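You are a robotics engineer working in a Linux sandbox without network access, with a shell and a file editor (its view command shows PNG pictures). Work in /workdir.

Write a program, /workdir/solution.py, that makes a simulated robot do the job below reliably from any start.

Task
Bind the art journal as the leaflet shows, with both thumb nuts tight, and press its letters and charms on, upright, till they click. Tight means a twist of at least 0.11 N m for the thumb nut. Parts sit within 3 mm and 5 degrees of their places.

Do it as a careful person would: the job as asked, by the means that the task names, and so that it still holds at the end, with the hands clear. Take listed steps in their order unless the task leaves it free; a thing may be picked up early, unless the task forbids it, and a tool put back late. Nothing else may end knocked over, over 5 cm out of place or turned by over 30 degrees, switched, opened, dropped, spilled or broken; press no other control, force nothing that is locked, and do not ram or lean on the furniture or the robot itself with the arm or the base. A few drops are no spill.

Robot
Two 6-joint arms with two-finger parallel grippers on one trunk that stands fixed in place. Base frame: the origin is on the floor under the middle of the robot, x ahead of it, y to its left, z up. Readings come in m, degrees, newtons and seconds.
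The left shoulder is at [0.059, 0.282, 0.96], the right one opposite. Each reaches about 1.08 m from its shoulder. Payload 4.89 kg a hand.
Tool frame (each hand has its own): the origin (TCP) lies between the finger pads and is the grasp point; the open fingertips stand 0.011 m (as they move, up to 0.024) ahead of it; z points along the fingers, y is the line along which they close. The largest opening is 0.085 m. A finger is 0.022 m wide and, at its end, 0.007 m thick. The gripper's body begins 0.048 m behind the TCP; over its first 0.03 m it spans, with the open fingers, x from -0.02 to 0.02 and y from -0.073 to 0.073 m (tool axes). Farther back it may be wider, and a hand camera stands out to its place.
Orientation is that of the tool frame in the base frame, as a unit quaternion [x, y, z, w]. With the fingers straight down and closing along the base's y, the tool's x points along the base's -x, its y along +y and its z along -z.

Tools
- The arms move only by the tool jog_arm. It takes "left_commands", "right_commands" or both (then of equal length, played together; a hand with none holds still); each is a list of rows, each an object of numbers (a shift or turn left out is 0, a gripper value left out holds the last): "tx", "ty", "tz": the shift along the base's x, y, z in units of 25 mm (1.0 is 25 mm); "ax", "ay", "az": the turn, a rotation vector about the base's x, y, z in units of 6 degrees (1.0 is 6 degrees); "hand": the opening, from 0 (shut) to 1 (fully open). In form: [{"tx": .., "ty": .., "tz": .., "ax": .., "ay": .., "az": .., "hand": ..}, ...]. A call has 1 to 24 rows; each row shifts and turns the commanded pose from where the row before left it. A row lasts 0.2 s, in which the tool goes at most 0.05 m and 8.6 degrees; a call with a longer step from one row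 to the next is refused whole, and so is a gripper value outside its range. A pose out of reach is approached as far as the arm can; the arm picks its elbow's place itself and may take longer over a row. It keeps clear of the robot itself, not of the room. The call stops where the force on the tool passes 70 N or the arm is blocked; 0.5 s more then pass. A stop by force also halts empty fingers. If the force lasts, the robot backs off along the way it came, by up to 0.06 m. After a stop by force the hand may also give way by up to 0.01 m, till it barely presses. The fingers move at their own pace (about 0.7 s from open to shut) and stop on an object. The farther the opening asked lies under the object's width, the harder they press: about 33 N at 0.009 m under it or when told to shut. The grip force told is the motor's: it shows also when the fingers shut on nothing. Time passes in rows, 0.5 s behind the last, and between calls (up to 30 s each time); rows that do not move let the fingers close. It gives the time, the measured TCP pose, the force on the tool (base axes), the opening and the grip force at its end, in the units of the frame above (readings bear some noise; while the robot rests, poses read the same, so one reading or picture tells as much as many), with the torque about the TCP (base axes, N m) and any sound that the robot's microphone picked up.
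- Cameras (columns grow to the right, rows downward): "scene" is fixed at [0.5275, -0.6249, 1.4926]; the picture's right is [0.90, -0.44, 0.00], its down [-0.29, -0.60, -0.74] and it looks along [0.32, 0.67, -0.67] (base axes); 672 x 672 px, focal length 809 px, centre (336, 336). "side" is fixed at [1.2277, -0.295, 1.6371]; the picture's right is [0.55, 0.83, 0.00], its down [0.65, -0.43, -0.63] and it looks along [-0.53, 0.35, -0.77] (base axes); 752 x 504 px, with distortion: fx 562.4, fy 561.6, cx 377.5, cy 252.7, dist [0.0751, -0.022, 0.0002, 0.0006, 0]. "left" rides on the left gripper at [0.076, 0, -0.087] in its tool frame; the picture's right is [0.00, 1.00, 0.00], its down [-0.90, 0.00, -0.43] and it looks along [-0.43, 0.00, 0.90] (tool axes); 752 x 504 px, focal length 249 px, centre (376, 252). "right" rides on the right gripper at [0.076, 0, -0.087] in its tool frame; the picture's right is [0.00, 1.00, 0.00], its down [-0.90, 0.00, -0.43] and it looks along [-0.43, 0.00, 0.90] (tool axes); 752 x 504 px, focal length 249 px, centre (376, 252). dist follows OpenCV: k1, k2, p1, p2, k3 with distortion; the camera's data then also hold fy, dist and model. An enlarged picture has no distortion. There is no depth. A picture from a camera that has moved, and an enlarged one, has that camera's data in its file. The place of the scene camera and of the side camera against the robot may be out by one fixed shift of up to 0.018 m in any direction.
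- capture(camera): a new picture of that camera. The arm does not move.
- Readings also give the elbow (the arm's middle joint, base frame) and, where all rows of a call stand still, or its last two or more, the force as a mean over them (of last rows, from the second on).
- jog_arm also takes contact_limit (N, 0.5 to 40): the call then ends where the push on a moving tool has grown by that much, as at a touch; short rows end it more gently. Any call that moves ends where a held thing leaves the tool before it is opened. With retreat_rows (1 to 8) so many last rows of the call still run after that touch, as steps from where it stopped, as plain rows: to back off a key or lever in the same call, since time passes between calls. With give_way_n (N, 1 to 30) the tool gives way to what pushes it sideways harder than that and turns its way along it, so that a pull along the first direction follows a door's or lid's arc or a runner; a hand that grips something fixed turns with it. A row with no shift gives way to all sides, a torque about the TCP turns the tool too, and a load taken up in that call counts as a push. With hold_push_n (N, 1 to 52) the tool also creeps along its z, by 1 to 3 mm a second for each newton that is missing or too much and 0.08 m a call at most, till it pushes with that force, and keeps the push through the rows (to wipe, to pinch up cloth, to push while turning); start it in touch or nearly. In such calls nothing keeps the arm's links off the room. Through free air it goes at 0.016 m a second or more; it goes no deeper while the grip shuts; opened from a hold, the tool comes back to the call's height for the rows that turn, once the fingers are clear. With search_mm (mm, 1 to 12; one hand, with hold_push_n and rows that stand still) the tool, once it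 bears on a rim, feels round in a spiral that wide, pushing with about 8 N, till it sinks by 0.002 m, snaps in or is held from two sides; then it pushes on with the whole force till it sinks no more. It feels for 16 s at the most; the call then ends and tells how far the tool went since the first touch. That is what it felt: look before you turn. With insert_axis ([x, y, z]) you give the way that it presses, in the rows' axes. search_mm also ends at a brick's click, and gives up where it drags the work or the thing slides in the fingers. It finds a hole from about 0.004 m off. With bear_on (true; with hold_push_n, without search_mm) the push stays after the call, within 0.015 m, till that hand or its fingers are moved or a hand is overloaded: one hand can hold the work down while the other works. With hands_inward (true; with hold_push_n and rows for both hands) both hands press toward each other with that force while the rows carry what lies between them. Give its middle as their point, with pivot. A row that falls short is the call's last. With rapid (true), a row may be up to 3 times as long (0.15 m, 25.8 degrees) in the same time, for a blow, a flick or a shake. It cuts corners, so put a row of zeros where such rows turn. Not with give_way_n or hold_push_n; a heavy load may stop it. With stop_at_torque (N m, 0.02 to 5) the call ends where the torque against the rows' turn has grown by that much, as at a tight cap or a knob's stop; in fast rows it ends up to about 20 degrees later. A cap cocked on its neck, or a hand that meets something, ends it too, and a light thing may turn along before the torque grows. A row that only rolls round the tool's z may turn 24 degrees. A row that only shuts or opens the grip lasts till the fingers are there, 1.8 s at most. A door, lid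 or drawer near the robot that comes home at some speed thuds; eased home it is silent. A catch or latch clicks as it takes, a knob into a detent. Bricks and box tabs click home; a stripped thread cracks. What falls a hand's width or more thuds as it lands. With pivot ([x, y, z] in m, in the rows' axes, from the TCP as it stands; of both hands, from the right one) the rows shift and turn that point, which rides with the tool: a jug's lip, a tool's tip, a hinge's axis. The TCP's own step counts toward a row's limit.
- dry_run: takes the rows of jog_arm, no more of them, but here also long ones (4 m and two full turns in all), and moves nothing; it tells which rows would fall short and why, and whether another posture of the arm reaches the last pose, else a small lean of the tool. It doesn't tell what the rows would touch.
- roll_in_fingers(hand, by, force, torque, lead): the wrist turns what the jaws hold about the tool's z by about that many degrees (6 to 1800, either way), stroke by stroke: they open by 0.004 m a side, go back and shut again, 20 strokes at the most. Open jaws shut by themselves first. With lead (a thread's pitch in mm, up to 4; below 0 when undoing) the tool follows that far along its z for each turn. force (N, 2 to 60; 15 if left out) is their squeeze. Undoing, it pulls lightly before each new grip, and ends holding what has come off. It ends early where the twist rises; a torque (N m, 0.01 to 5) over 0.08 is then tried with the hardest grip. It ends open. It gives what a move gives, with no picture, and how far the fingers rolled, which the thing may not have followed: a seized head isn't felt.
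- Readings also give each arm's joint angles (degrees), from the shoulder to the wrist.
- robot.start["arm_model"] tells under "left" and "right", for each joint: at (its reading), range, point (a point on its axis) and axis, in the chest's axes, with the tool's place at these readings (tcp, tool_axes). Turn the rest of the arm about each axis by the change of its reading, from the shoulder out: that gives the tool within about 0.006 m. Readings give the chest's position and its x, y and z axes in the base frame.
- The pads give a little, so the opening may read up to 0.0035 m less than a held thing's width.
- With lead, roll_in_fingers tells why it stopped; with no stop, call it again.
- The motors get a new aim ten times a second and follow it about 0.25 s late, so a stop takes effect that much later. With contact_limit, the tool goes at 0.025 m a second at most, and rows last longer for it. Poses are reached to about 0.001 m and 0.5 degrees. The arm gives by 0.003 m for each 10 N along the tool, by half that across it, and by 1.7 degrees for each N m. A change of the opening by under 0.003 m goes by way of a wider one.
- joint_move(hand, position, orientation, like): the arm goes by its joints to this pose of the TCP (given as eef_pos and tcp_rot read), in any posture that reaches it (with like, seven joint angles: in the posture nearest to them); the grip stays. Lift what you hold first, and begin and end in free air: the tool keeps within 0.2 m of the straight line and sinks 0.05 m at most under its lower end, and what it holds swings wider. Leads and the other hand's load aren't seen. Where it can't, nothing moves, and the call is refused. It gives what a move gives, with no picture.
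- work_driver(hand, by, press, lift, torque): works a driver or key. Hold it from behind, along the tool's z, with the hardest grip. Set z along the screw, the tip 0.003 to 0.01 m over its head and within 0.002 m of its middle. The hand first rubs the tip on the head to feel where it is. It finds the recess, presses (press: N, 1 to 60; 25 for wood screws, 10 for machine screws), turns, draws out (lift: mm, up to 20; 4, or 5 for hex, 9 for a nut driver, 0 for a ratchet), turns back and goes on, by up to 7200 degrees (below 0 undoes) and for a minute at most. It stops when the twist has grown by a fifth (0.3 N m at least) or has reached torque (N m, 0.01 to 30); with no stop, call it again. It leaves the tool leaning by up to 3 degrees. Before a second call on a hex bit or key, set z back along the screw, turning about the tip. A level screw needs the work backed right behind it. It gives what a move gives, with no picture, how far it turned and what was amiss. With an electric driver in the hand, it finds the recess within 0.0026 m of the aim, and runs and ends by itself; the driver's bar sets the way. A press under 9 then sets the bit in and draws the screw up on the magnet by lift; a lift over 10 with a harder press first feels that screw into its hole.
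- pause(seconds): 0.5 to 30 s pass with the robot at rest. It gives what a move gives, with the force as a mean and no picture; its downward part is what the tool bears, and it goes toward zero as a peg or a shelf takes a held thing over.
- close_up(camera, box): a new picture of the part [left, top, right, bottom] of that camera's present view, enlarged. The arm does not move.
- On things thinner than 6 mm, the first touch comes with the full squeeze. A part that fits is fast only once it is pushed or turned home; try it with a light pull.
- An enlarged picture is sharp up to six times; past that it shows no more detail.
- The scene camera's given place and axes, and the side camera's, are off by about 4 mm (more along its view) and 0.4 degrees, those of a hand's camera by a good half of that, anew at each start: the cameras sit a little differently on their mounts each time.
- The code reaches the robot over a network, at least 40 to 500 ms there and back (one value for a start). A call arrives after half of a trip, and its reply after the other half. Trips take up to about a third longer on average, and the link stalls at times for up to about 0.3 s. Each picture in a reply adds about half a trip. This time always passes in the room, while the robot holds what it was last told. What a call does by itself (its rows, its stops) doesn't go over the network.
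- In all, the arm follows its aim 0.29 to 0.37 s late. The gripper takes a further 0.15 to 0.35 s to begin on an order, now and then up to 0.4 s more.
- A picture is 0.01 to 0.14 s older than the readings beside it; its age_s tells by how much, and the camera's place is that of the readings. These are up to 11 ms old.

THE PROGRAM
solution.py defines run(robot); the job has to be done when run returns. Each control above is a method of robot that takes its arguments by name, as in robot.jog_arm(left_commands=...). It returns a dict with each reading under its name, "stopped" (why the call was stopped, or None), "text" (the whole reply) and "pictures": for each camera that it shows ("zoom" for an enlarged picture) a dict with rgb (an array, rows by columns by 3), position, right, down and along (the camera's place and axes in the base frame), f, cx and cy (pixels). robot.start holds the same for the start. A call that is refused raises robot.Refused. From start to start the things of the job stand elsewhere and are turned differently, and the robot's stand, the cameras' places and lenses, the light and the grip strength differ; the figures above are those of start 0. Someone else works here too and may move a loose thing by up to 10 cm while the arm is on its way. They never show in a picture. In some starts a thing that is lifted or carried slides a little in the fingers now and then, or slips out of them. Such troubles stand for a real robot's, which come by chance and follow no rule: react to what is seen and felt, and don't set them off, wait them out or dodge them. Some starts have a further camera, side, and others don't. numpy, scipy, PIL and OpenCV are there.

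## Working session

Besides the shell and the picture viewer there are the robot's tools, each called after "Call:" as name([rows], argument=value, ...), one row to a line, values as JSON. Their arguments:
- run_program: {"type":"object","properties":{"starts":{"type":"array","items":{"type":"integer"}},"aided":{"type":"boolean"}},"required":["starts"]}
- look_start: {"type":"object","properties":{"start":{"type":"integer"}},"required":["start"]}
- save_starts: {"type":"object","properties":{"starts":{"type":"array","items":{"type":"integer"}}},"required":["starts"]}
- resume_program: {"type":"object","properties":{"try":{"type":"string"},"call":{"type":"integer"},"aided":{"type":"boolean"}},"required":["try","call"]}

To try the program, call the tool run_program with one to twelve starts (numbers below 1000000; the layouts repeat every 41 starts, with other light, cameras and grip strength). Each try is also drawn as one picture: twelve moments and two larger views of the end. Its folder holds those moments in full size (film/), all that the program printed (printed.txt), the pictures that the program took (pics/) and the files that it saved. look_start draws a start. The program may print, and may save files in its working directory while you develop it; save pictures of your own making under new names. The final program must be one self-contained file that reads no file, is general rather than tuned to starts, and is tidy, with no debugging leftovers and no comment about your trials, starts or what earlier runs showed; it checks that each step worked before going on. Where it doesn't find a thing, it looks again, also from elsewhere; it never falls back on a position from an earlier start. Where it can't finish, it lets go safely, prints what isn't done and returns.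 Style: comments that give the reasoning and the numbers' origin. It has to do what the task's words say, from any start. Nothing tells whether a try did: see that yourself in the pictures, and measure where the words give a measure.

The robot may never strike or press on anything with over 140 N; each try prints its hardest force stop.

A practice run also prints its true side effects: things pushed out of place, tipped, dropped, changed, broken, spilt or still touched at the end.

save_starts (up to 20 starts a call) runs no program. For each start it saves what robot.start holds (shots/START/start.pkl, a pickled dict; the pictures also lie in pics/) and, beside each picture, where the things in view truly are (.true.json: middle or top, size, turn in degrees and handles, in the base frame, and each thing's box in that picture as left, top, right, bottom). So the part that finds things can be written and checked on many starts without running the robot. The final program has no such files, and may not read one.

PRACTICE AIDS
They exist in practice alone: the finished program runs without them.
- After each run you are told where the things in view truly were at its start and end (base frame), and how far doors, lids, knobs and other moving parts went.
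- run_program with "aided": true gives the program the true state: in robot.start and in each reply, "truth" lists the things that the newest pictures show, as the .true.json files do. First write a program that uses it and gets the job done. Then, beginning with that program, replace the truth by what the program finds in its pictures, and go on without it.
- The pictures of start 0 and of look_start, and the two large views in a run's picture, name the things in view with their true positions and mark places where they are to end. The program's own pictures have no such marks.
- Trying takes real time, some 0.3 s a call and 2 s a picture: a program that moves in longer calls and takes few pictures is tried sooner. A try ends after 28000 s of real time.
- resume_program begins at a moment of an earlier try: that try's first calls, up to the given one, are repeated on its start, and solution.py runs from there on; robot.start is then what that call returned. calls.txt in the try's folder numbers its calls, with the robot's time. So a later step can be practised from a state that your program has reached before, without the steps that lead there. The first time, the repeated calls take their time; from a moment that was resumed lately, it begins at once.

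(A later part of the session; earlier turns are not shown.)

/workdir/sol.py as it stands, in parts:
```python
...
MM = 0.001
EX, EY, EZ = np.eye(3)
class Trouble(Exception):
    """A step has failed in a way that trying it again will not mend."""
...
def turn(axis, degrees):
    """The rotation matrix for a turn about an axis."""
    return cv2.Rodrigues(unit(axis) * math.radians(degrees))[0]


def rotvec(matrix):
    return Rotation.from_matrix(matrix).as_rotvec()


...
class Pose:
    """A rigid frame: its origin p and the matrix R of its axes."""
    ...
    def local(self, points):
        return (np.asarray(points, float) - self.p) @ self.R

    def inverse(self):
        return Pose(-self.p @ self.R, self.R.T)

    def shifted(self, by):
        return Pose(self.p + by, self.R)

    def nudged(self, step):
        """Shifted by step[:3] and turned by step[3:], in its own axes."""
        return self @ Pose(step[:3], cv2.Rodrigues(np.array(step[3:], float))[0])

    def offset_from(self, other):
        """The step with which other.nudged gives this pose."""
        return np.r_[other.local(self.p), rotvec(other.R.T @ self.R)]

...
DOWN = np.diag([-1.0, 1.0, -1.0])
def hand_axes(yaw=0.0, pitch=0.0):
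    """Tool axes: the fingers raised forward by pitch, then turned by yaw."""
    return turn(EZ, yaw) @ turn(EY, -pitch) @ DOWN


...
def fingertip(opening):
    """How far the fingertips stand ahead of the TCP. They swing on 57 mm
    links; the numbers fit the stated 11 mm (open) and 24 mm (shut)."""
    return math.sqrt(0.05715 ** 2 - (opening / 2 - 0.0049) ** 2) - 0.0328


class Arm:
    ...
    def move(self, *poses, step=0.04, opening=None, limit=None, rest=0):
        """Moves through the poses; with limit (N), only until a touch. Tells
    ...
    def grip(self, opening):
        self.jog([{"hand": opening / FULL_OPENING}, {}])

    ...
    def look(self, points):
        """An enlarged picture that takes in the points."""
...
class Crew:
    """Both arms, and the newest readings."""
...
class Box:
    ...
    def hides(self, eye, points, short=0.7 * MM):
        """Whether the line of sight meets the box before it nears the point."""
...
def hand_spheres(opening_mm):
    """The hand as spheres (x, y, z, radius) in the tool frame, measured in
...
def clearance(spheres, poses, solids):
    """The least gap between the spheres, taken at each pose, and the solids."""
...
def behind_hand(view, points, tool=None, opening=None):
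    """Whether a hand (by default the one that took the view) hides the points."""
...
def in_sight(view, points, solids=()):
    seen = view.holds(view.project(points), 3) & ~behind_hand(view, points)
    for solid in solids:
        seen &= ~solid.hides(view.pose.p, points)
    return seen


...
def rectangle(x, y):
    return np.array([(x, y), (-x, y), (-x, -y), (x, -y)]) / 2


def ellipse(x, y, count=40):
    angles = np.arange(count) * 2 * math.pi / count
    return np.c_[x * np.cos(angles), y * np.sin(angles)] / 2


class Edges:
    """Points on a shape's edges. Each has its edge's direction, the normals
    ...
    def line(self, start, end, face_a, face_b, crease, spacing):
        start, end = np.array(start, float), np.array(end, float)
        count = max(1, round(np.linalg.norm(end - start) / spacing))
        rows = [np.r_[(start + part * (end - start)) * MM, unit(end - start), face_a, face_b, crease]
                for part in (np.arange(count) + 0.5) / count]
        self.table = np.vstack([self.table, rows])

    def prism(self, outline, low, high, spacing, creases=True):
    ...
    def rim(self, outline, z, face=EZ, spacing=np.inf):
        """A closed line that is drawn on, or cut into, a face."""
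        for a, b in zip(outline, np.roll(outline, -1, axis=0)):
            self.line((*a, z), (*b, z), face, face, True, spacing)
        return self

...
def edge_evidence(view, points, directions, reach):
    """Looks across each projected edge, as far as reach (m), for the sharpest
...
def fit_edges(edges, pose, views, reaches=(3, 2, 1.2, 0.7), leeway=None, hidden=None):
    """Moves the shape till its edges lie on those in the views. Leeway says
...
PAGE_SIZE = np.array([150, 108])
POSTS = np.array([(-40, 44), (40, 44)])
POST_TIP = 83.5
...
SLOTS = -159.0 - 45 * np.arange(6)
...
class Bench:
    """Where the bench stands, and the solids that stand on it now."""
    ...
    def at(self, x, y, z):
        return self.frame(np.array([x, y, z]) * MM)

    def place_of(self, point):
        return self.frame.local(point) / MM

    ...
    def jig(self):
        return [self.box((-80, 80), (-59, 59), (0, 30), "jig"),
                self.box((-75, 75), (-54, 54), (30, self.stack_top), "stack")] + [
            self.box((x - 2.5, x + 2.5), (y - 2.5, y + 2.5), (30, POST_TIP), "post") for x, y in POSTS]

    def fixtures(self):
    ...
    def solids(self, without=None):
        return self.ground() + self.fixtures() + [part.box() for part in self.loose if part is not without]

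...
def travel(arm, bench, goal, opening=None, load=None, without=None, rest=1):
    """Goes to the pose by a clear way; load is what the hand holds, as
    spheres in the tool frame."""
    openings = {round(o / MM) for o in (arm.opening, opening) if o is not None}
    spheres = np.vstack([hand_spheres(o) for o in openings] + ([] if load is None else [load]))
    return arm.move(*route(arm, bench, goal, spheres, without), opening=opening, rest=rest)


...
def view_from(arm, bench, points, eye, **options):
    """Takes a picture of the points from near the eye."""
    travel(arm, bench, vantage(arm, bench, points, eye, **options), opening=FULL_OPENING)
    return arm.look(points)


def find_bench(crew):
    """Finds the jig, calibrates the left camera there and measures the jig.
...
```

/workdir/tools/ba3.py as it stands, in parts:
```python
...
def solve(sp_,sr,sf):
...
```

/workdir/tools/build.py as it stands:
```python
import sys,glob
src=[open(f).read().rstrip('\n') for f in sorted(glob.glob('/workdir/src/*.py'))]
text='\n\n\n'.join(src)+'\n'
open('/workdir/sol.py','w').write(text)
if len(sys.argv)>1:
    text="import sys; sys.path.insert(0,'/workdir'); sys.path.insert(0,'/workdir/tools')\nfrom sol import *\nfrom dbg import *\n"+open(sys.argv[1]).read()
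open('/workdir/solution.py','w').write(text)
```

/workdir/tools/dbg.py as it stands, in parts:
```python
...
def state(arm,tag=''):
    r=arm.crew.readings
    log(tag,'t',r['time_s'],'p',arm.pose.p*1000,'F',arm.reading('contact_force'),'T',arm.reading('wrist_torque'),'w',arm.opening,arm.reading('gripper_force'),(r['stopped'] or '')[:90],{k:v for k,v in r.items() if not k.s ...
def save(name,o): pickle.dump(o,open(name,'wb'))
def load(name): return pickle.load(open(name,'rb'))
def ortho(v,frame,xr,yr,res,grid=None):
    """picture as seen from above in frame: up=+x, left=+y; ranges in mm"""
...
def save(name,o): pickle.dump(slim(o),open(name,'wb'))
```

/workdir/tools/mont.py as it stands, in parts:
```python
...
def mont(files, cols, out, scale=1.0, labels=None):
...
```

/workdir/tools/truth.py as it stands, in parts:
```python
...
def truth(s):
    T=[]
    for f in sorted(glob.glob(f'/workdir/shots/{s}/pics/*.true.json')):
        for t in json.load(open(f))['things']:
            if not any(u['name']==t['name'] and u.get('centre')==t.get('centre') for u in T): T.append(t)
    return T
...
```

View /workdir/view/a.png

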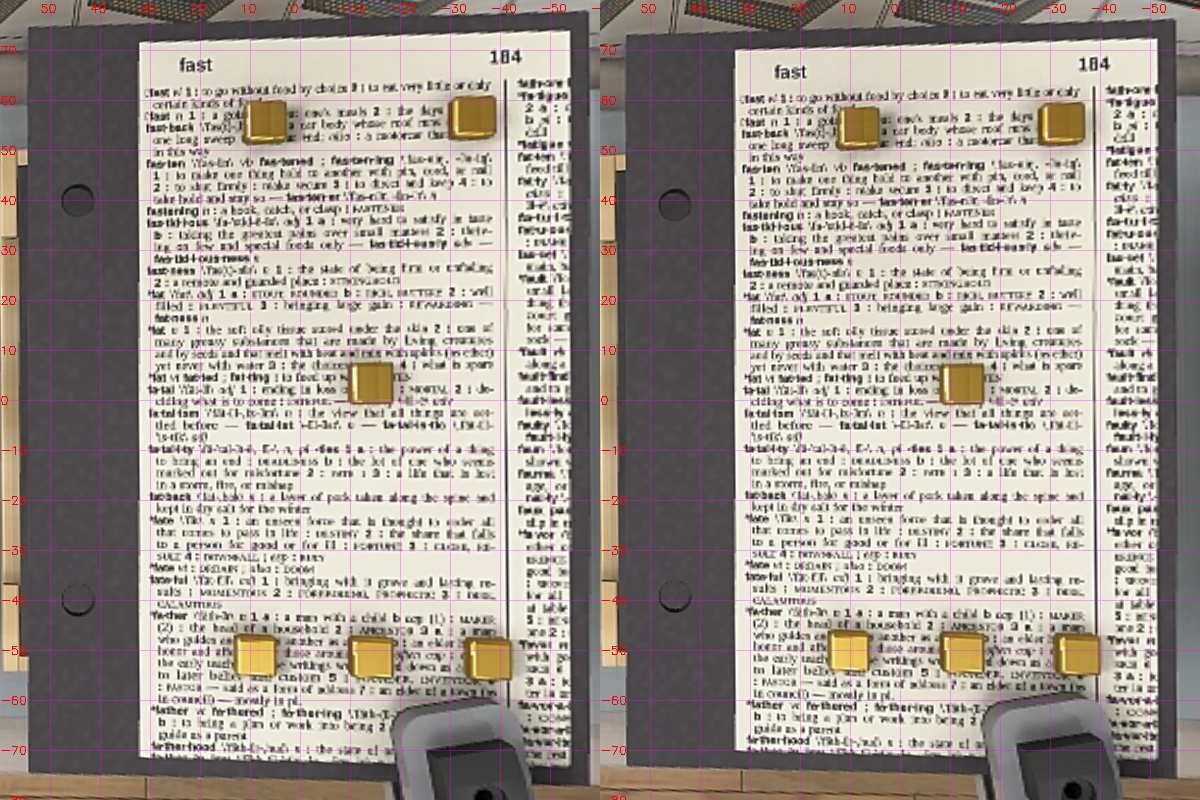

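```bash
cd /workdir; cat >> tools/dbg.py <<'E'
def fit_shape(make,params,pose,views,reaches=(2,1.2,.8,.6),hidden=None,leeway=None):
    """dev: fits pose and shape parameters together; make(params)->Edges with constant point count"""
    from sol import fit_edges,in_sight,edge_evidence,MM
    params=np.array(params,float)
    for reach in reaches:
      for it in range(2):
        E0=make(params); A=[];b=[];w=[]
        dT=[(make(params+np.eye(len(params))[k]*.01).table[:,:3]-E0.table[:,:3])/.01 for k in range(len(params))]
        for v in views:
            eye=pose.local(v.pose.p); sight=eye-E0.table[:,:3]; sight/=np.linalg.norm(sight,axis=1)[:,None]
            a,c=((sight*E0.table[:,k:k+3]).sum(1) for k in (6,9))
            m=((a>0)!=(c>0))|((np.minimum(a,c)>.2)&(E0.table[:,12]>0))
            P=pose(E0.table[:,:3]); m&=in_sight(v,P)
            if hidden: m&=~hidden(v,P)
            if m.sum()<5: continue
            px,n,sc,off,pl=edge_evidence(v,P[m],E0.table[m,3:6]@pose.R.T,reach*MM)
            way=np.c_[n,-((px-v.centre)/v.f*n).sum(1)]@v.pose.R.T@pose.R
            A.append(np.c_[way,np.cross(E0.table[m,:3],way),np.array([(d[m]*way).sum(1) for d in dT]).T]); b.append(off); w.append(pl)
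        A,b,w=map(np.concatenate,(A,b,w)); x=np.zeros(A.shape[1])
        pri=np.r_[[1e-6]*3,[1e-8]*3,[1e-9]*len(params)]
        if leeway is not None: pri[:6]=1e-7/np.r_[np.array(leeway[:3])*MM,np.radians(leeway[3:])]**2
        for wd in (.7,.4,.25):
            W=w/(1+((b-A@x)/(wd*reach*MM))**2)**2
            x=np.linalg.solve(A.T@(A*W[:,None])+np.diag(pri),A.T@(W*b))
        pose=pose.nudged(x[:6]); params=params+x[6:]
    return pose,params,float(np.mean(w*(abs(b)<.4*MM)))
E
cat > /tmp/t2.py <<'E'
import sys; sys.path[:0]=['/workdir','/workdir/tools']
from sol import *; from dbg import *; from mont import mont
G=load('geo.pkl'); vs=G['cover']
def rect(E,x0,x1,y0,y1,z,n=30):
    c=[(x1,y1),(x0,y1),(x0,y0),(x1,y0)]
    for a,b in zip(c,c[1:]+c[:1]): E.line((*a,z),(*b,z),EZ,EZ,True,math.dist(a,b)/n)
def make(q):
    E=Edges().prism(rectangle(150,108),-4,0,3,creases=False)
    rect(E,q[0],q[1],q[2],q[3],0)
    for sx in (-1,1): E.rim(ellipse(q[4],q[4],16)+(sx*q[5],q[6]),0)
    return E
P=Pose([0.709,0.060,0.9275])
P,q,s=fit_shape(make,[-72,72,-51,32,6.5,40,44],P,vs,(4,3,2,1.2,.8,.6))
print(P.p*1000,np.degrees(rotvec(P.R)),q,s)
for c in ((54,8),(54,-31),(4,-12),(-50,10),(-50,-12),(-50,-34)):
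    def mk(q):
        E=Edges(); rect(E,q[0]-q[2]/2,q[0]+q[2]/2,q[1]-q[2]/2,q[1]+q[2]/2,q[3],8); return E
    print(c,fit_shape(mk,[*c,8,4],P,vs,(1,.7,.5),leeway=[1e-4]*6)[1:])
ims=[ortho(vs[0],P,(-80,80),(-60,60),.2,10),ortho(vs[1],P.shifted(P.R[:,2]*.004),(-80,80),(-60,60),.2,10)]
mont(ims,2,'view/a.png')
E
python3 /tmp/t2.py
```

```text
[709.03  60.29 930.78] [-0.03  0.29 -0.25] [-71.    71.25 -50.32  32.03   6.79  39.84  44.22] 0.8378044962882996
(54, 8) (array([54.07,  8.13,  7.63,  3.49]), 0.8801299929618835)
(54, -31) (array([ 53.89, -30.73,   7.76,   3.9 ]), 0.8705045580863953)
(4, -12) (array([  4.21, -11.91,   7.94,   3.49]), 0.7022690773010254)
(-50, 10) (array([-49.99,   9.55,   8.19,   3.  ]), 0.6858528256416321)
(-50, -12) (array([-50.03, -12.45,   8.21,   3.1 ]), 0.7589957118034363)
(-50, -34) (array([-49.61, -33.9 ,   7.81,   3.64]), 0.7961623072624207)
```

View /workdir/view/a.png

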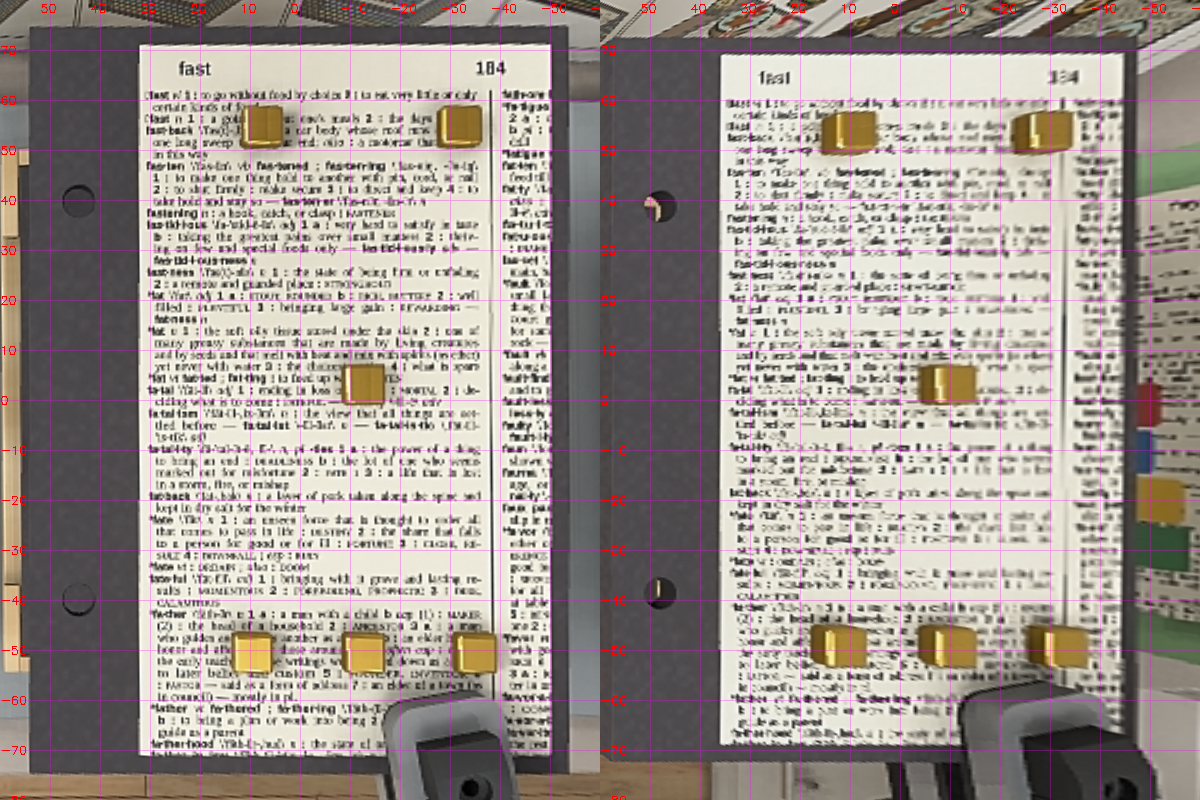

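```bash
cd /workdir; cat > /tmp/t2.py <<'E'
import sys; sys.path[:0]=['/workdir','/workdir/tools']
from sol import *; from dbg import *; from mont import mont; from truth import truth
def rect(E,x0,x1,y0,y1,z,n=30):
    c=[(x1,y1),(x0,y1),(x0,y0),(x1,y0)]
    for a,b in zip(c,c[1:]+c[:1]): E.line((*a,z),(*b,z),EZ,EZ,True,math.dist(a,b)/n)
def box(E,x0,x1,y0,y1,z0,z1,n=20,crease=True):
    c=np.array([(x1,y1),(x0,y1),(x0,y0),(x1,y0)]); sides=[EY,-EX,-EY,EX]
    for k in range(4):
        a,b=c[k],c[(k+1)%4]
        E.line((*a,z1),(*b,z1),EZ,sides[k],crease,math.dist(a,b)/n); E.line((*a,z0),(*b,z0),-EZ,sides[k],crease,math.dist(a,b)/n)
        E.line((*a,z0),(*a,z1),sides[k-1],sides[k],crease,abs(z1-z0)/4)
    return E
for s in (0,3,5,7):
    V=load(f'runs/014_start{s}/V.pkl'); B=Bench(V['frame'])
    vs=V['survey'][:2]+V['rack']+V['rcal']+V['cal']
    def make(q):
        E=box(Edges(),-75,75,-54,54,-q[0],0,crease=False); box(E,q[1],q[2],q[3],q[4],0,q[5]); return E
    P=Pose(B.at(0,-158,54),turn(EX,-90))
    hid=lambda v,p: np.any([b.hides(v.pose.p,p,4*MM) for b in B.fixtures()],axis=0)
    P,q,sup=fit_shape(make,[2,-65,65,-44,32,4],P,vs,(3,2,1.2,.8,.6),hid)
    print(s,B.place_of(P.p),np.degrees(rotvec(P.R)),q,sup)
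    # strips
    for t in truth(s):
        if t['name'] in('spacer strip','spine bar'):
            if s==0 and t['name']=='spine bar': print(t)
V=load('runs/014_start4/V.pkl'); B=Bench(V['frame']); vs=V['survey']+V['cal']
def make(q):
    E=box(Edges(),-q[0]/2,q[0]/2,-q[1]/2,q[1]/2,-q[2],0)
    for sx in (-1,1): E.rim(ellipse(q[3],q[3],16)+(sx*40,q[4]),0)
    return E
for x in (-84,-42,0,42,84):
    P,q,sup=fit_shape(make,[150,18,4,6.5,0],Pose(B.at(x,325,12),turn(EZ,90)),vs); print(B.place_of(P.p),q,sup)
P,q,sup=fit_shape(make,[150,18,7,6.5,0],Pose(B.at(0,106,15)),vs); print(B.place_of(P.p),q,sup)
G=load('geo.pkl'); vs=G['jig']+G['top']+G['bits']
P,q,sup=fit_shape(make,[150,18,7,6.5,0],Pose(B.at(0,106,15)),vs); print(B.place_of(P.p),q,sup)
print([t for t in truth(4) if t['name'] in('spacer strip','thumb nut','letter tile','pink journal page')][:6])
E
python3 /tmp/t2.py
```

```text
0 [   0.13 -159.65   54.68] [-90.55   0.36  -0.08] [ -1.14 -62.66  61.25 -46.    34.21   6.87] 0.6050934195518494
{'name': 'spine bar', 'centre': [0.808, 0.166, 0.8], 'size': [0.018, 0.15, 0.007], 'yaw': -90.0, 'tilt': 0, 'foot_top_z': [0.797, 0.804], 'box': [306, 257, 324, 323]}
3 [  -0.07 -159.76   54.56] [-91.51  -0.11   0.1 ] [ -0.21 -62.04  61.52 -46.51  34.31   6.41] 0.6985417604446411
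5 [   0.3  -159.3    54.43] [-91.06  -0.22   0.32] [ -0.45 -62.81  61.41 -45.86  34.15   5.84] 0.5291337370872498
7 [  -0.29 -160.01   54.05] [-91.28  -0.04   0.01] [ -0.35 -61.56  61.92 -46.48  27.95   6.5 ] 0.6150488257408142
[-84.25 325.16  11.15] [149.78  17.79   0.13   6.55  -0.03] 0.850264310836792
[-42.15 325.26  11.77] [149.45  17.58   1.34   6.57   0.  ] 0.832870602607727
[ -0.08 325.27  11.62] [149.5   17.62   1.     6.47   0.09] 0.8153315782546997
[ 41.77 325.36  11.72] [149.3   17.36   3.68   6.34   0.04] 0.7422719597816467
[ 83.76 325.36  11.72] [149.33  17.7    3.57   6.41   0.09] 0.7819478511810303
[ -0.06 106.11  14.92] [149.36  17.84   6.56   6.62   0.08] 0.7483435273170471
[ -0.27 106.11  15.46] [149.63  17.91   6.74   6.58   0.02] 0.8992747068405151
[{'name': 'pink journal page', 'centre': [0.708, -0.187, 0.843], 'size': [0.108, 0.15, 0.006], 'yaw': 90.0, 'tilt': 91, 'foot_top_z': [0.789, 0.897], 'box': [114, 244, 179, 363]}, {'name': 'spacer strip', 'centre': [0.624, 0.385, 0.799], 'size': [0.018, 0.15, 0.004], 'yaw': 0.0, 'tilt': 0, 'foot_top_z': [0.797, 0.801], 'box': [483, 236, 581, 247]}, {'name': 'spacer strip', 'centre': [0.666, 0.385, 0.799], 'size': [0.018, 0.15, 0.004], 'yaw': 0.0, 'tilt': 0, 'foot_top_z': [0.797, 0.801], 'box': [478, 259, 572, 270]}, {'name': 'spacer strip', 'centre': [0.708, 0.385, 0.799], 'size': [0.018, 0.15, 0.004], 'yaw': 0.0, 'tilt': 0, 'foot_top_z': [0.797, 0.801], 'box': [474, 281, 564, 291]}, {'name': 'spacer strip', 'centre': [0.75, 0.385, 0.799], 'size': [0.018, 0.15, 0.004], 'yaw': 0.0, 'tilt': 0, 'foot_top_z': [0.797, 0.801], 'box': [470, 301, 556, 310]}, {'name': 'spacer strip', 'centre': [0.792, 0.385, 0.799], 'size': [0.018, 0.15, 0.004], 'yaw': 0.0, 'tilt': 0, 'foot_top_z': [0.797, 0.801], 'box': [466, 319,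 549, 328]}]
```

```bash
cd /workdir; cat >> tools/dbg.py <<'E'
def mosaic(V,res=.7,z=4):
    from sol import Pose
    out=None; best=None
    for v in V['survey']:
        fr=V['frame'].shifted([0,0,z*1e-3]); im=ortho(v,fr,(-145,150),(-165,560),res)
        y=np.arange(560,-165,-res)[:im.shape[1]]; d=np.abs(y-fr.local(v.pose.p)[1]*1000)[None,:]+np.where(im.max(2)==0,1e4,0)
        if out is None: out,best=im,d
        else: out[d<best]=im[d<best]; best=np.minimum(best,d)
    return out
E
cat > /tmp/t2.py <<'E'
import sys; sys.path[:0]=['/workdir','/workdir/tools']
from sol import *; from dbg import *; from mont import mont
ims=[mosaic(load(f'runs/014_start{s}/V.pkl'),1.0) for s in range(12)]
mont(ims,2,'view/a.png',1,list(range(12)))
E
python3 /tmp/t2.py
```

```text
(no output)
```

View /workdir/view/a.png

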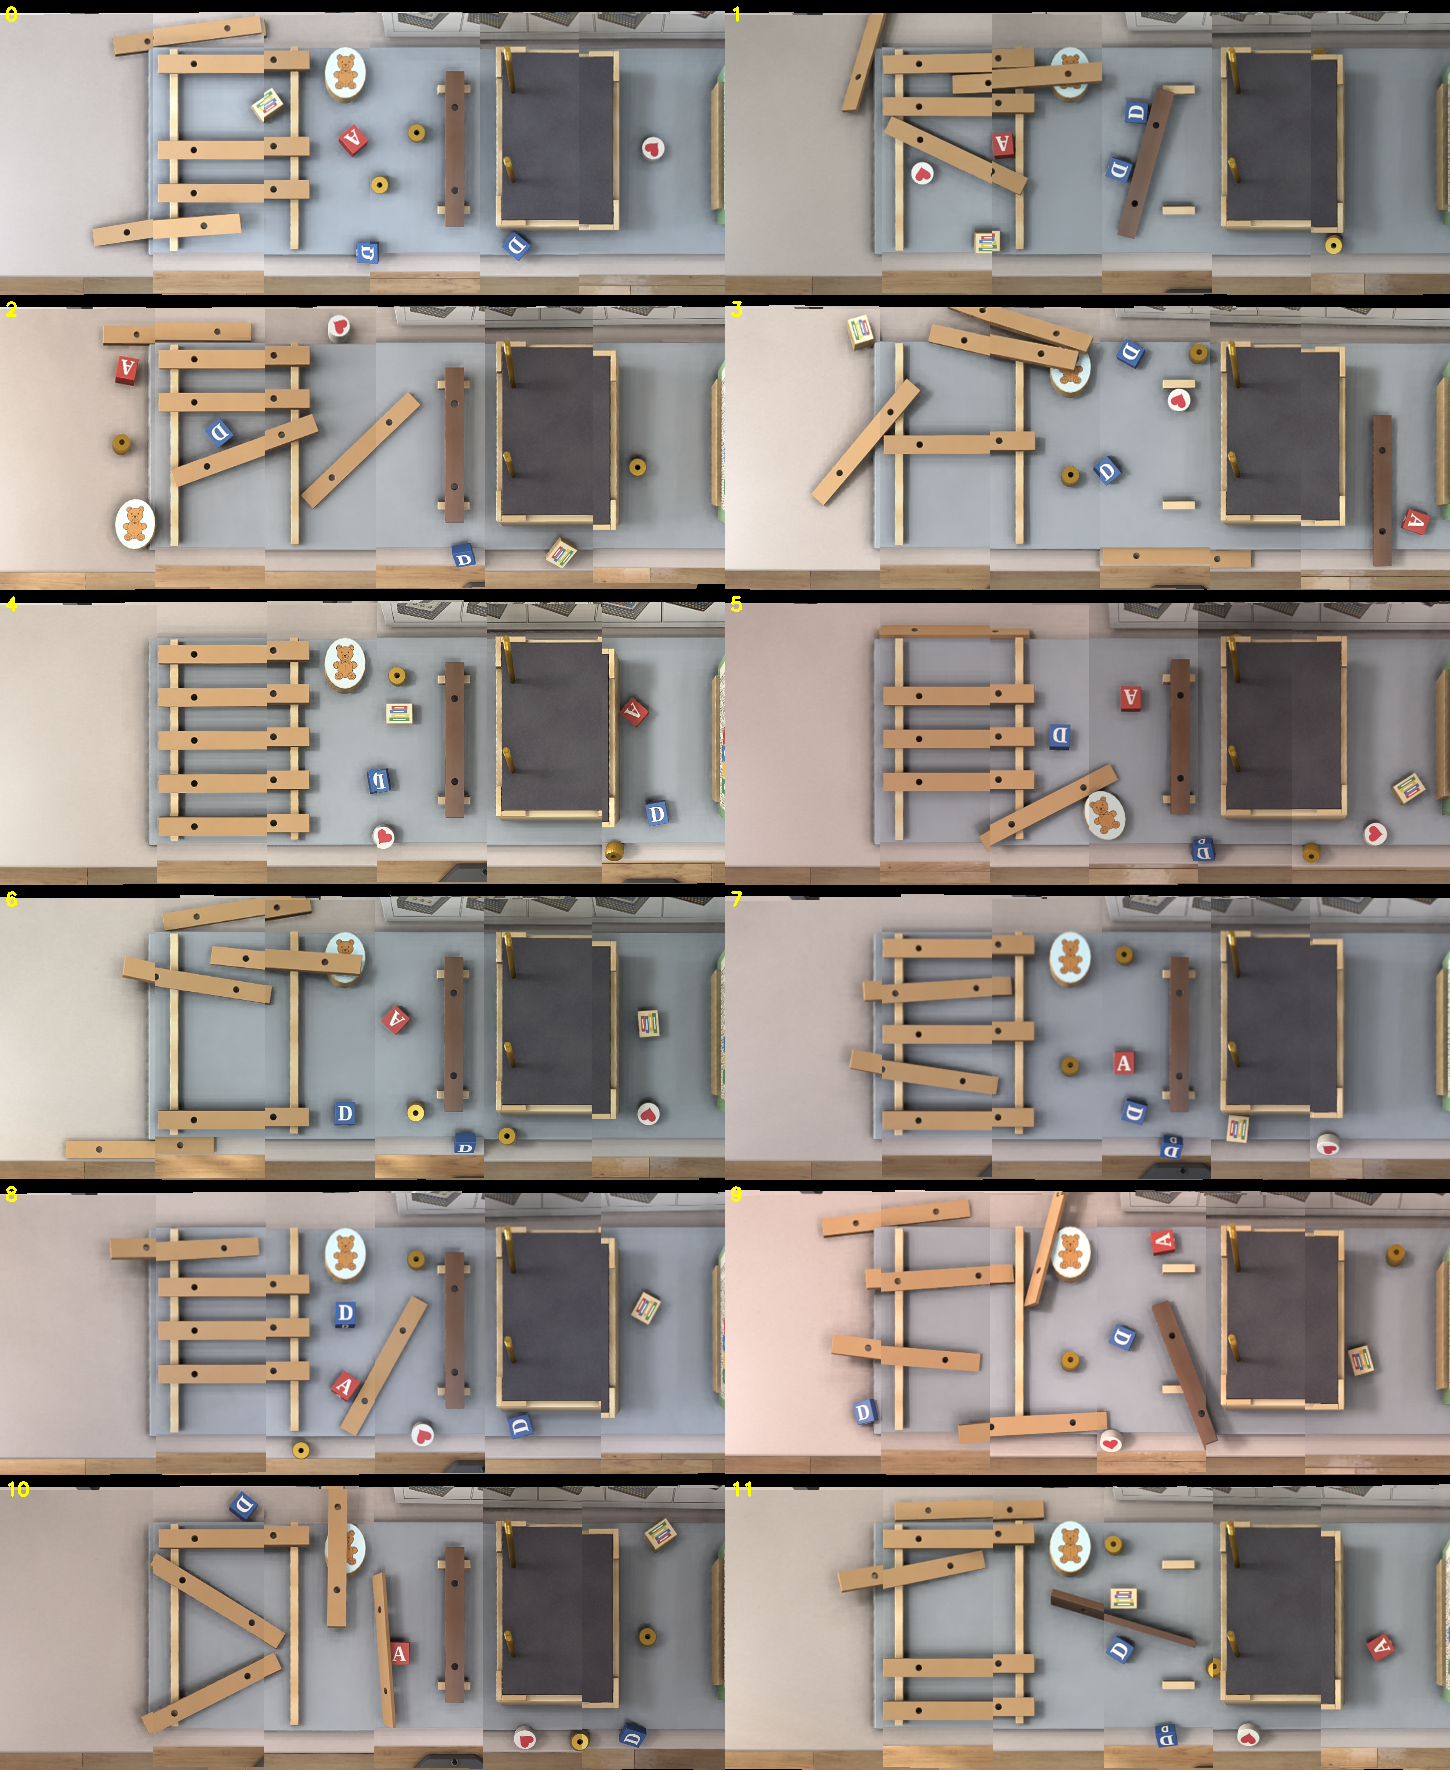

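```bash
cd /workdir
cat > src/60_pages.py <<'E'
# ======================================================================
# Pages and the front cover
# ======================================================================
# A sheet's frame lies in the middle of its face, with the bench's axes once
# it is bound. In the rack it stands on its spine and faces the jig.

def holed(edges, points, z=0.0, face=EZ):
    for point in points:
        edges.rim(ellipse(6.5, 6.5, 16) + point, z, face)
    return edges


class Sheet:
    def __init__(self, name, colour, thickness, edges, overlap, gripped):
        self.name, self.colour, self.thickness = name, colour, thickness
        self.edges = holed(edges.prism(rectangle(*PAGE_SIZE), -thickness, 0, 3, creases=False), POSTS)
        # How far the fingers reach onto it, and how thick it is there.
        self.overlap, self.gripped = overlap, gripped
        self.slot = None

    def spheres(self, in_tool):
        grid = [(x, y, 0) for x in np.linspace(-70, 70, 15) for y in np.linspace(-49, 49, 11)]
        return np.c_[in_tool(np.array(grid) * MM), np.full(len(grid), 6 * MM)]


def page(name, colour):
    # The fingers reach well onto the 4 mm picture panel that each page bears.
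    return Sheet(f"{name} page", colour, 2, Edges().prism(rectangle(124, 78) + (0, -7), 0, 4, 4, creases=False), 27, 6)


def front_cover():
    # Its black outline hardly shows, but its white paper does. The fingers
    # stay short of the letters' studs.
    return Sheet("front cover", (60, 58, 66), 4, Edges().rim(rectangle(142, 82) + (0, -9), 0, spacing=3), 16, 4)


def slot_pose(bench, slot):
    return Pose(bench.at(0, SLOTS[slot] - 0.7, 54), bench.frame.R @ turn(EX, -91))


def take_sheet(crew, bench, sheet):
    """The right hand grips the sheet by its near edge and lifts it out of the
    rack. Gives the sheet's pose in the tool frame."""
    arm = crew.right
    pose = slot_pose(bench, sheet.slot)
    # The hand comes in nearly level, high enough for its body to clear the
    # table's edge.
    axes = bench.frame.R @ hand_axes(0, 80)
    tip = pose(np.array([sheet.overlap - 75, -24, sheet.gripped / 2 - sheet.thickness]) * MM)
    grasp = Pose(tip - axes[:, 2] * fingertip(sheet.gripped * MM), axes)
    travel(arm, bench, grasp.shifted(-0.045 * axes[:, 2]), opening=0.022, rest=2)
    if not arm.move(grasp, limit=6, step=0.01):
        raise Trouble("blocked")
    arm.grip(0)
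    in_tool = arm.pose.inverse() @ pose
    bench.filled_slots.discard(sheet.slot)
    arm.move(arm.pose.shifted(0.03 * EZ), step=0.015)
    return in_tool


def align(arm, in_tool, target, about):
    """Brings the held thing to the target. The arm's aim turns in half
    degrees, so a second, straight move centres the point that matters."""
    arm.move(target @ in_tool.inverse(), step=0.02, rest=2)
    miss = target(about) - (arm.pose @ in_tool)(about)
    if np.abs(miss[:2]).max() > 0.55 * MM:
        arm.move(arm.pose.shifted(miss), rest=2)


def thread_sheet(crew, bench, sheet, in_tool, V):
    arm = crew.right
    spine = np.array([0, POSTS[0][1], 0]) * MM

    def level(height):
        return Pose(bench.at(0, 0, height), bench.frame.R)

    hover = level(POST_TIP + sheet.thickness + 8) @ in_tool.inverse()
    lifted = arm.pose.shifted(0.088 * EZ)
    turned = Pose([*hover.p[:2], lifted.p[2] - 0.04], hover.R)
    arm.move(lifted, turned, hover, rest=2)
    state(arm, 'hover')
    expected = arm.pose @ in_tool
    view = view_from(crew.left, bench, expected(np.c_[rectangle(175, 130), np.zeros(4)] * MM), bench.at(5, 35, 310))
    state(crew.left, 'look'); V.append((view, expected, arm.pose, arm.opening))
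    fit = fit_edges(sheet.edges, expected, [view], (6, 4, 2.5, 1.5, 1, 0.7), (5, 5, 1, 1, 1, 4),
                    lambda view, points: behind_hand(view, points, arm.pose, arm.opening))
    log('fit', fit.pose.offset_from(expected) * ([1000] * 3 + [57.3] * 3), fit.support, fit.errors * 1000)
    in_tool = arm.pose.inverse() @ fit.pose
    align(arm, in_tool, level(POST_TIP + sheet.thickness + 4), spine)
    log('aligned', [bench.place_of((arm.pose @ in_tool)(np.r_[p, 0] * MM)) for p in POSTS])
    drops = np.arange(10, 60) * MM
    gaps = clearance(hand_spheres(14), [arm.pose.shifted(-drop * EZ) for drop in drops], bench.solids())
    drop = drops[max(0, np.argmax(np.r_[gaps, 0] < 3 * MM) - 1)]
    ok = arm.move(arm.pose.shifted(-drop * EZ), step=0.005, limit=5)
    state(arm, f'down {drop} {ok}')
    arm.grip(0.014)
    arm.move(arm.pose.shifted(-0.045 * arm.pose.R[:, 2]), step=0.012)
    state(arm, 'out')
    bench.stack_top += sheet.thickness
    V.append((crew.left.look(bench.at(*np.c_[rectangle(175, 130), np.full(4, 50)].T.reshape(3, 4)[:, 0]) [None] * 0 + level(50)(np.c_[rectangle(175, 130), np.zeros(4)] * MM)), level(bench.stack_top)))
E
sed -i 's/crew.left.look(bench.at(.*\[None\] \* 0 + level(50)/crew.left.look(level(50)/' src/60_pages.py; tail -1 src/60_pages.py
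cat > exp/stack.py <<'E'
import sol,time,dbg
sol.log,sol.state=log,state
def strip_edges(t):
    return holed(Edges().prism(rectangle(150,18),-t/2,t/2,3,creases=t>5),[(-40,0),(40,0)],t/2)
def lay(c,bench,pose,t,V):
    L=c.left; E=strip_edges(t)
    v=view_from(L,bench,pose(np.c_[rectangle(180,60),np.zeros(4)]*MM),pose.p+[-.04,0,.2])
    f=fit_edges(E,pose,[v],(3,2,1,.7),(5,5,.5,.5,.5,3)); pose=f.pose; log('strip',bench.place_of(pose.p),pose.yaw,f.support)
    G=Pose([0,0,-t/2*MM+fingertip(.018)+(-1.5*MM if 0 else .8*MM)],DOWN)
    g=pose@G
    travel(L,bench,g.shifted(EZ*.04),opening=.03,rest=2)
    log(L.move(g,limit=4,step=.01)); L.grip(0); state(L,'gripped')
    in_tool=L.pose.inverse()@pose
    L.move(L.pose.shifted(EZ*.11))
    lev=lambda h: Pose(bench.at(0,44,h),bench.frame.R)
    L.move(lev(POST_TIP+30)@in_tool.inverse(),lev(POST_TIP+t/2+6)@in_tool.inverse(),rest=2)
    ex=L.pose@in_tool
    v=L.look(ex(np.c_[rectangle(170,50),np.zeros(4)]*MM)); V.append((v,ex))
    f=fit_edges(E,ex,[v],(3,2,1,.7),(5,1,2,2,3,1)); log('in hand',f.pose.offset_from(ex)*([1000]*3+[57.3]*3),f.support,f.count)
    in_tool=L.pose.inverse()@f.pose
    align(L,in_tool,lev(POST_TIP+t/2+3),np.zeros(3))
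    log('aligned', [bench.place_of((L.pose @ in_tool)(np.r_[p,0, 0] * MM)) for p in (-40,40)])
    ok=L.move(L.pose.shifted(-EZ*(POST_TIP+6-bench.stack_top)*MM),step=.005,limit=6)
    state(L,'down'); log('bottom',bench.place_of((L.pose@in_tool).p)[2]-t/2,'tip',bench.place_of(L.pose([0,0,fingertip(L.opening)]))[2],'stack',bench.stack_top)
    L.grip(.028); L.move(L.pose.shifted(EZ*.07)); bench.stack_top+=t
def run(robot):
    c=Crew(robot); L,R=c.left,c.right; V=[]
    bench,cal=find_bench(c); save('/workdir/bench4.pkl',(bench.frame,L.mount))
    try:
        sheets=[page('pink',0),page('yellow',0),page('green',0),page('blue',0),page('purple',0),front_cover()]
        for k,(s,slot) in enumerate(zip(sheets,(2,4,0,5,3,1))):
            s.slot=slot; log('-----',s.name)
            travel(L,bench,Pose(bench.at(-40,230,220),DOWN),rest=0)
            it=take_sheet(c,bench,s); state(R,'taken')
            thread_sheet(c,bench,s,it,V)
            travel(R,bench,Pose(bench.at(-170,-270,130),hand_axes(0,80)),rest=0)
            if k<5: lay(c,bench,Pose(bench.at(-84+42*k,325,10),turn(EZ,90 if 0 else -90)),4,V)
            else: lay(c,bench,Pose(bench.at(0,106,11.5)),7,V)
    finally: save('V.pkl',V)
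E
python3 tools/build.py exp/stack.py
```

```text
    V.append((crew.left.look(level(50)(np.c_[rectangle(175, 130), np.zeros(4)] * MM)), level(bench.stack_top)))
```

Call:
run_program(starts=[4])

```text
start 4: the program crashed; ended at 78 s after 42 calls; force stops 0; side effects: none; picture: runs/015_start4/film.png
truly, at the start (base frame, m): pink journal page middle [0.708, -0.187, 0.843], turned 90.0 degrees; spacer strip middle [0.624, 0.385, 0.799], turned 0.0 degrees; yellow journal page middle [0.708, -0.277, 0.843], turned 90.0 degrees; spacer strip middle [0.666, 0.385, 0.799], turned 0.0 degrees; green journal page middle [0.708, -0.097, 0.843], turned 90.0 degrees; spacer strip middle [0.708, 0.385, 0.799], turned 0.0 degrees; blue journal page middle [0.708, -0.322, 0.843], turned 90.0 degrees; spacer strip middle [0.75, 0.385, 0.799], turned 0.0 degrees; purple journal page middle [0.708, -0.232, 0.843], turned 90.0 degrees; spacer strip middle [0.792, 0.385, 0.799], turned 0.0 degrees; front cover middle [0.708, -0.143, 0.843], turned 90.0 degrees; spine bar middle [0.708, 0.166, 0.8], turned -90.0 degrees; thumb nut middle [0.595, 0.006, 0.791], turned 129.0 degrees; thumb nut middle [0.771, 0.222, 0.795], turned -26.0 degrees; letter tile middle [0.635, -0.037, 0.794], turned -80.0 degrees; letter tile middle [0.735, -0.015, 0.794], turned 139.0 degrees
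truly, at the end (base frame, m): pink journal page middle [0.711, -0.118, 0.9], turned 95.0 degrees; spacer strip middle [0.708, 0.104, 0.825], turned 90.0 degrees; yellow journal page middle [0.708, -0.277, 0.843], turned 90.0 degrees; spacer strip middle [0.666, 0.385, 0.799], turned 0.0 degrees; green journal page middle [0.708, -0.097, 0.843], turned 90.0 degrees; spacer strip middle [0.708, 0.385, 0.799], turned 0.0 degrees; blue journal page middle [0.708, -0.322, 0.843], turned 90.0 degrees; spacer strip middle [0.75, 0.385, 0.799], turned 0.0 degrees; purple journal page middle [0.708, -0.232, 0.843], turned 90.0 degrees; spacer strip middle [0.792, 0.385, 0.799], turned 0.0 degrees; front cover middle [0.708, -0.144, 0.843], turned -90.0 degrees; spine bar middle [0.708, 0.166, 0.8], turned -90.0 degrees; thumb nut middle [0.594, 0.004, 0.79], turned 129.0 degrees; thumb nut middle [0.771, 0.222, 0.795], turned -26.0 degrees; letter tile middle [0.635, -0.037, 0.794], turned -80.0 degrees; letter tile middle [0.735, -0.015, 0.794], turned 139.0 degrees
Traceback (most recent call last):
  File "solution.py", line 37, in run
    it=take_sheet(c,bench,s); state(R,'taken')
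  File "/workdir/sol.py", line 931, in take_sheet
    travel(arm, bench, grasp.shifted(-0.045 * axes[:, 2]), opening=0.022, rest=2)
    ~~~~~~^^^^^^^^^^^^^^^^^^^^^^^^^^^^^^^^^^^^^^^^^^^^^^^^^^^^^^^^^^^^^^^^^^^^^^^
  File "/workdir/sol.py", line 809, in travel
    return arm.move(*route(arm, bench, goal, spheres, without), opening=opening, rest=rest)
                     ~~~~~^^^^^^^^^^^^^^^^^^^^^^^^^^^^^^^^^^^^
  File "/workdir/sol.py", line 800, in route
    raise Trouble(f"the {arm.name} arm finds no clear way")
sol.Trouble: the right arm finds no clear way
```

```bash
cd /workdir; cut -c1-260 runs/015_start4/log.txt; ls runs/015_start4/film runs/015_start4/pics | tr '\n' ' '
```

```text
----- pink page
taken t 33.9 p [ 636.7 -188.7  899.6] F [-0.6, -0.4, -0.3] T [0.01, 0.03, 0.0] w 0.0064 38.9  {}
hover t 36.7 p [636.6 -70.2 966.7] F [-0.4, 0.5, -0.1] T [-0.01, 0.0, 0.0] w 0.0 32.5 stopped in row 11 (right hand): the held thing left the tool; the commanded pose is now th {}
look t 40.0 p [ 741.3  -13.9 1070.5] F [-0.1, 0.9, 0.8] T [0.01, -0.03, -0.02] w 0.0855 0.0  {}
fit [ 0.06  1.03 -0.5   0.01  0.19  0.39] 0.15534237027168274 [ 0.36  0.27  0.56 12.75 13.67  7.01]
aligned [array([-39.68,  44.31,  89.34]), array([40.31, 44.06, 89.26])]
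down 0.031 True t 45.0 p [636.2  31.4 847. ] F [-1.0, 0.1, -0.5] T [0.02, 0.01, -0.01] w 0.0 32.2  {}
out t 48.2 p [592.7  24.4 846.9] F [0.2, 0.7, -0.6] T [0.01, -0.01, 0.02] w 0.0139 0.0  {}
strip [-83.78 324.94   9.72] -90.06166607077999 0.6960442066192627
True
gripped t 62.9 p [624.6 385.  821.2] F [-0.5, -0.3, -0.2] T [-0.02, 0.0, -0.03] w 0.0176 39.7  {}
in hand [ 0.39  0.67 -0.1  -0.12  0.09 -0.25] 0.8978378176689148 132
aligned [array([-40.03,  44.  ,  88.91]), array([39.96, 43.6 , 88.57])]
down t 72.6 p [708.  103.5 847.5] F [-0.4, -0.8, 0.1] T [-0.02, 0.0, 0.02] w 0.0176 40.3  {}
bottom 33.93728266505471 tip 34.741248147023406 stack 36.0
----- yellow page
runs/015_start4/film: 00_0s.png 01_8s.png 02_13s.png 03_25s.png 04_31s.png 05_37s.png 06_43s.png 07_48s.png 08_55s.png 09_68s.png 10_74s.png 11_78s.png  runs/015_start4/pics: 000_left.json 000_left.png 000_right.json 000_right.png 000_scene.json 000_scene.png 000_side.json 000_side.png 003_zoom.json 003_zoom.png 006_zoom.json 006_zoom.png 008_zoom.json 008_zoom.png 011_zoom.json 011_zoom.png 013_zoom.json 013_zoom.png 016_zoom.json 016_zoom.png 018_zoom.json 018_zoom.png 029_zoom.json 029_zoom.png 036_zoom.json 036_zoom.png 040_zoom.json 040_zoom.png 048_zoom.json 048_zoom.png 
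```

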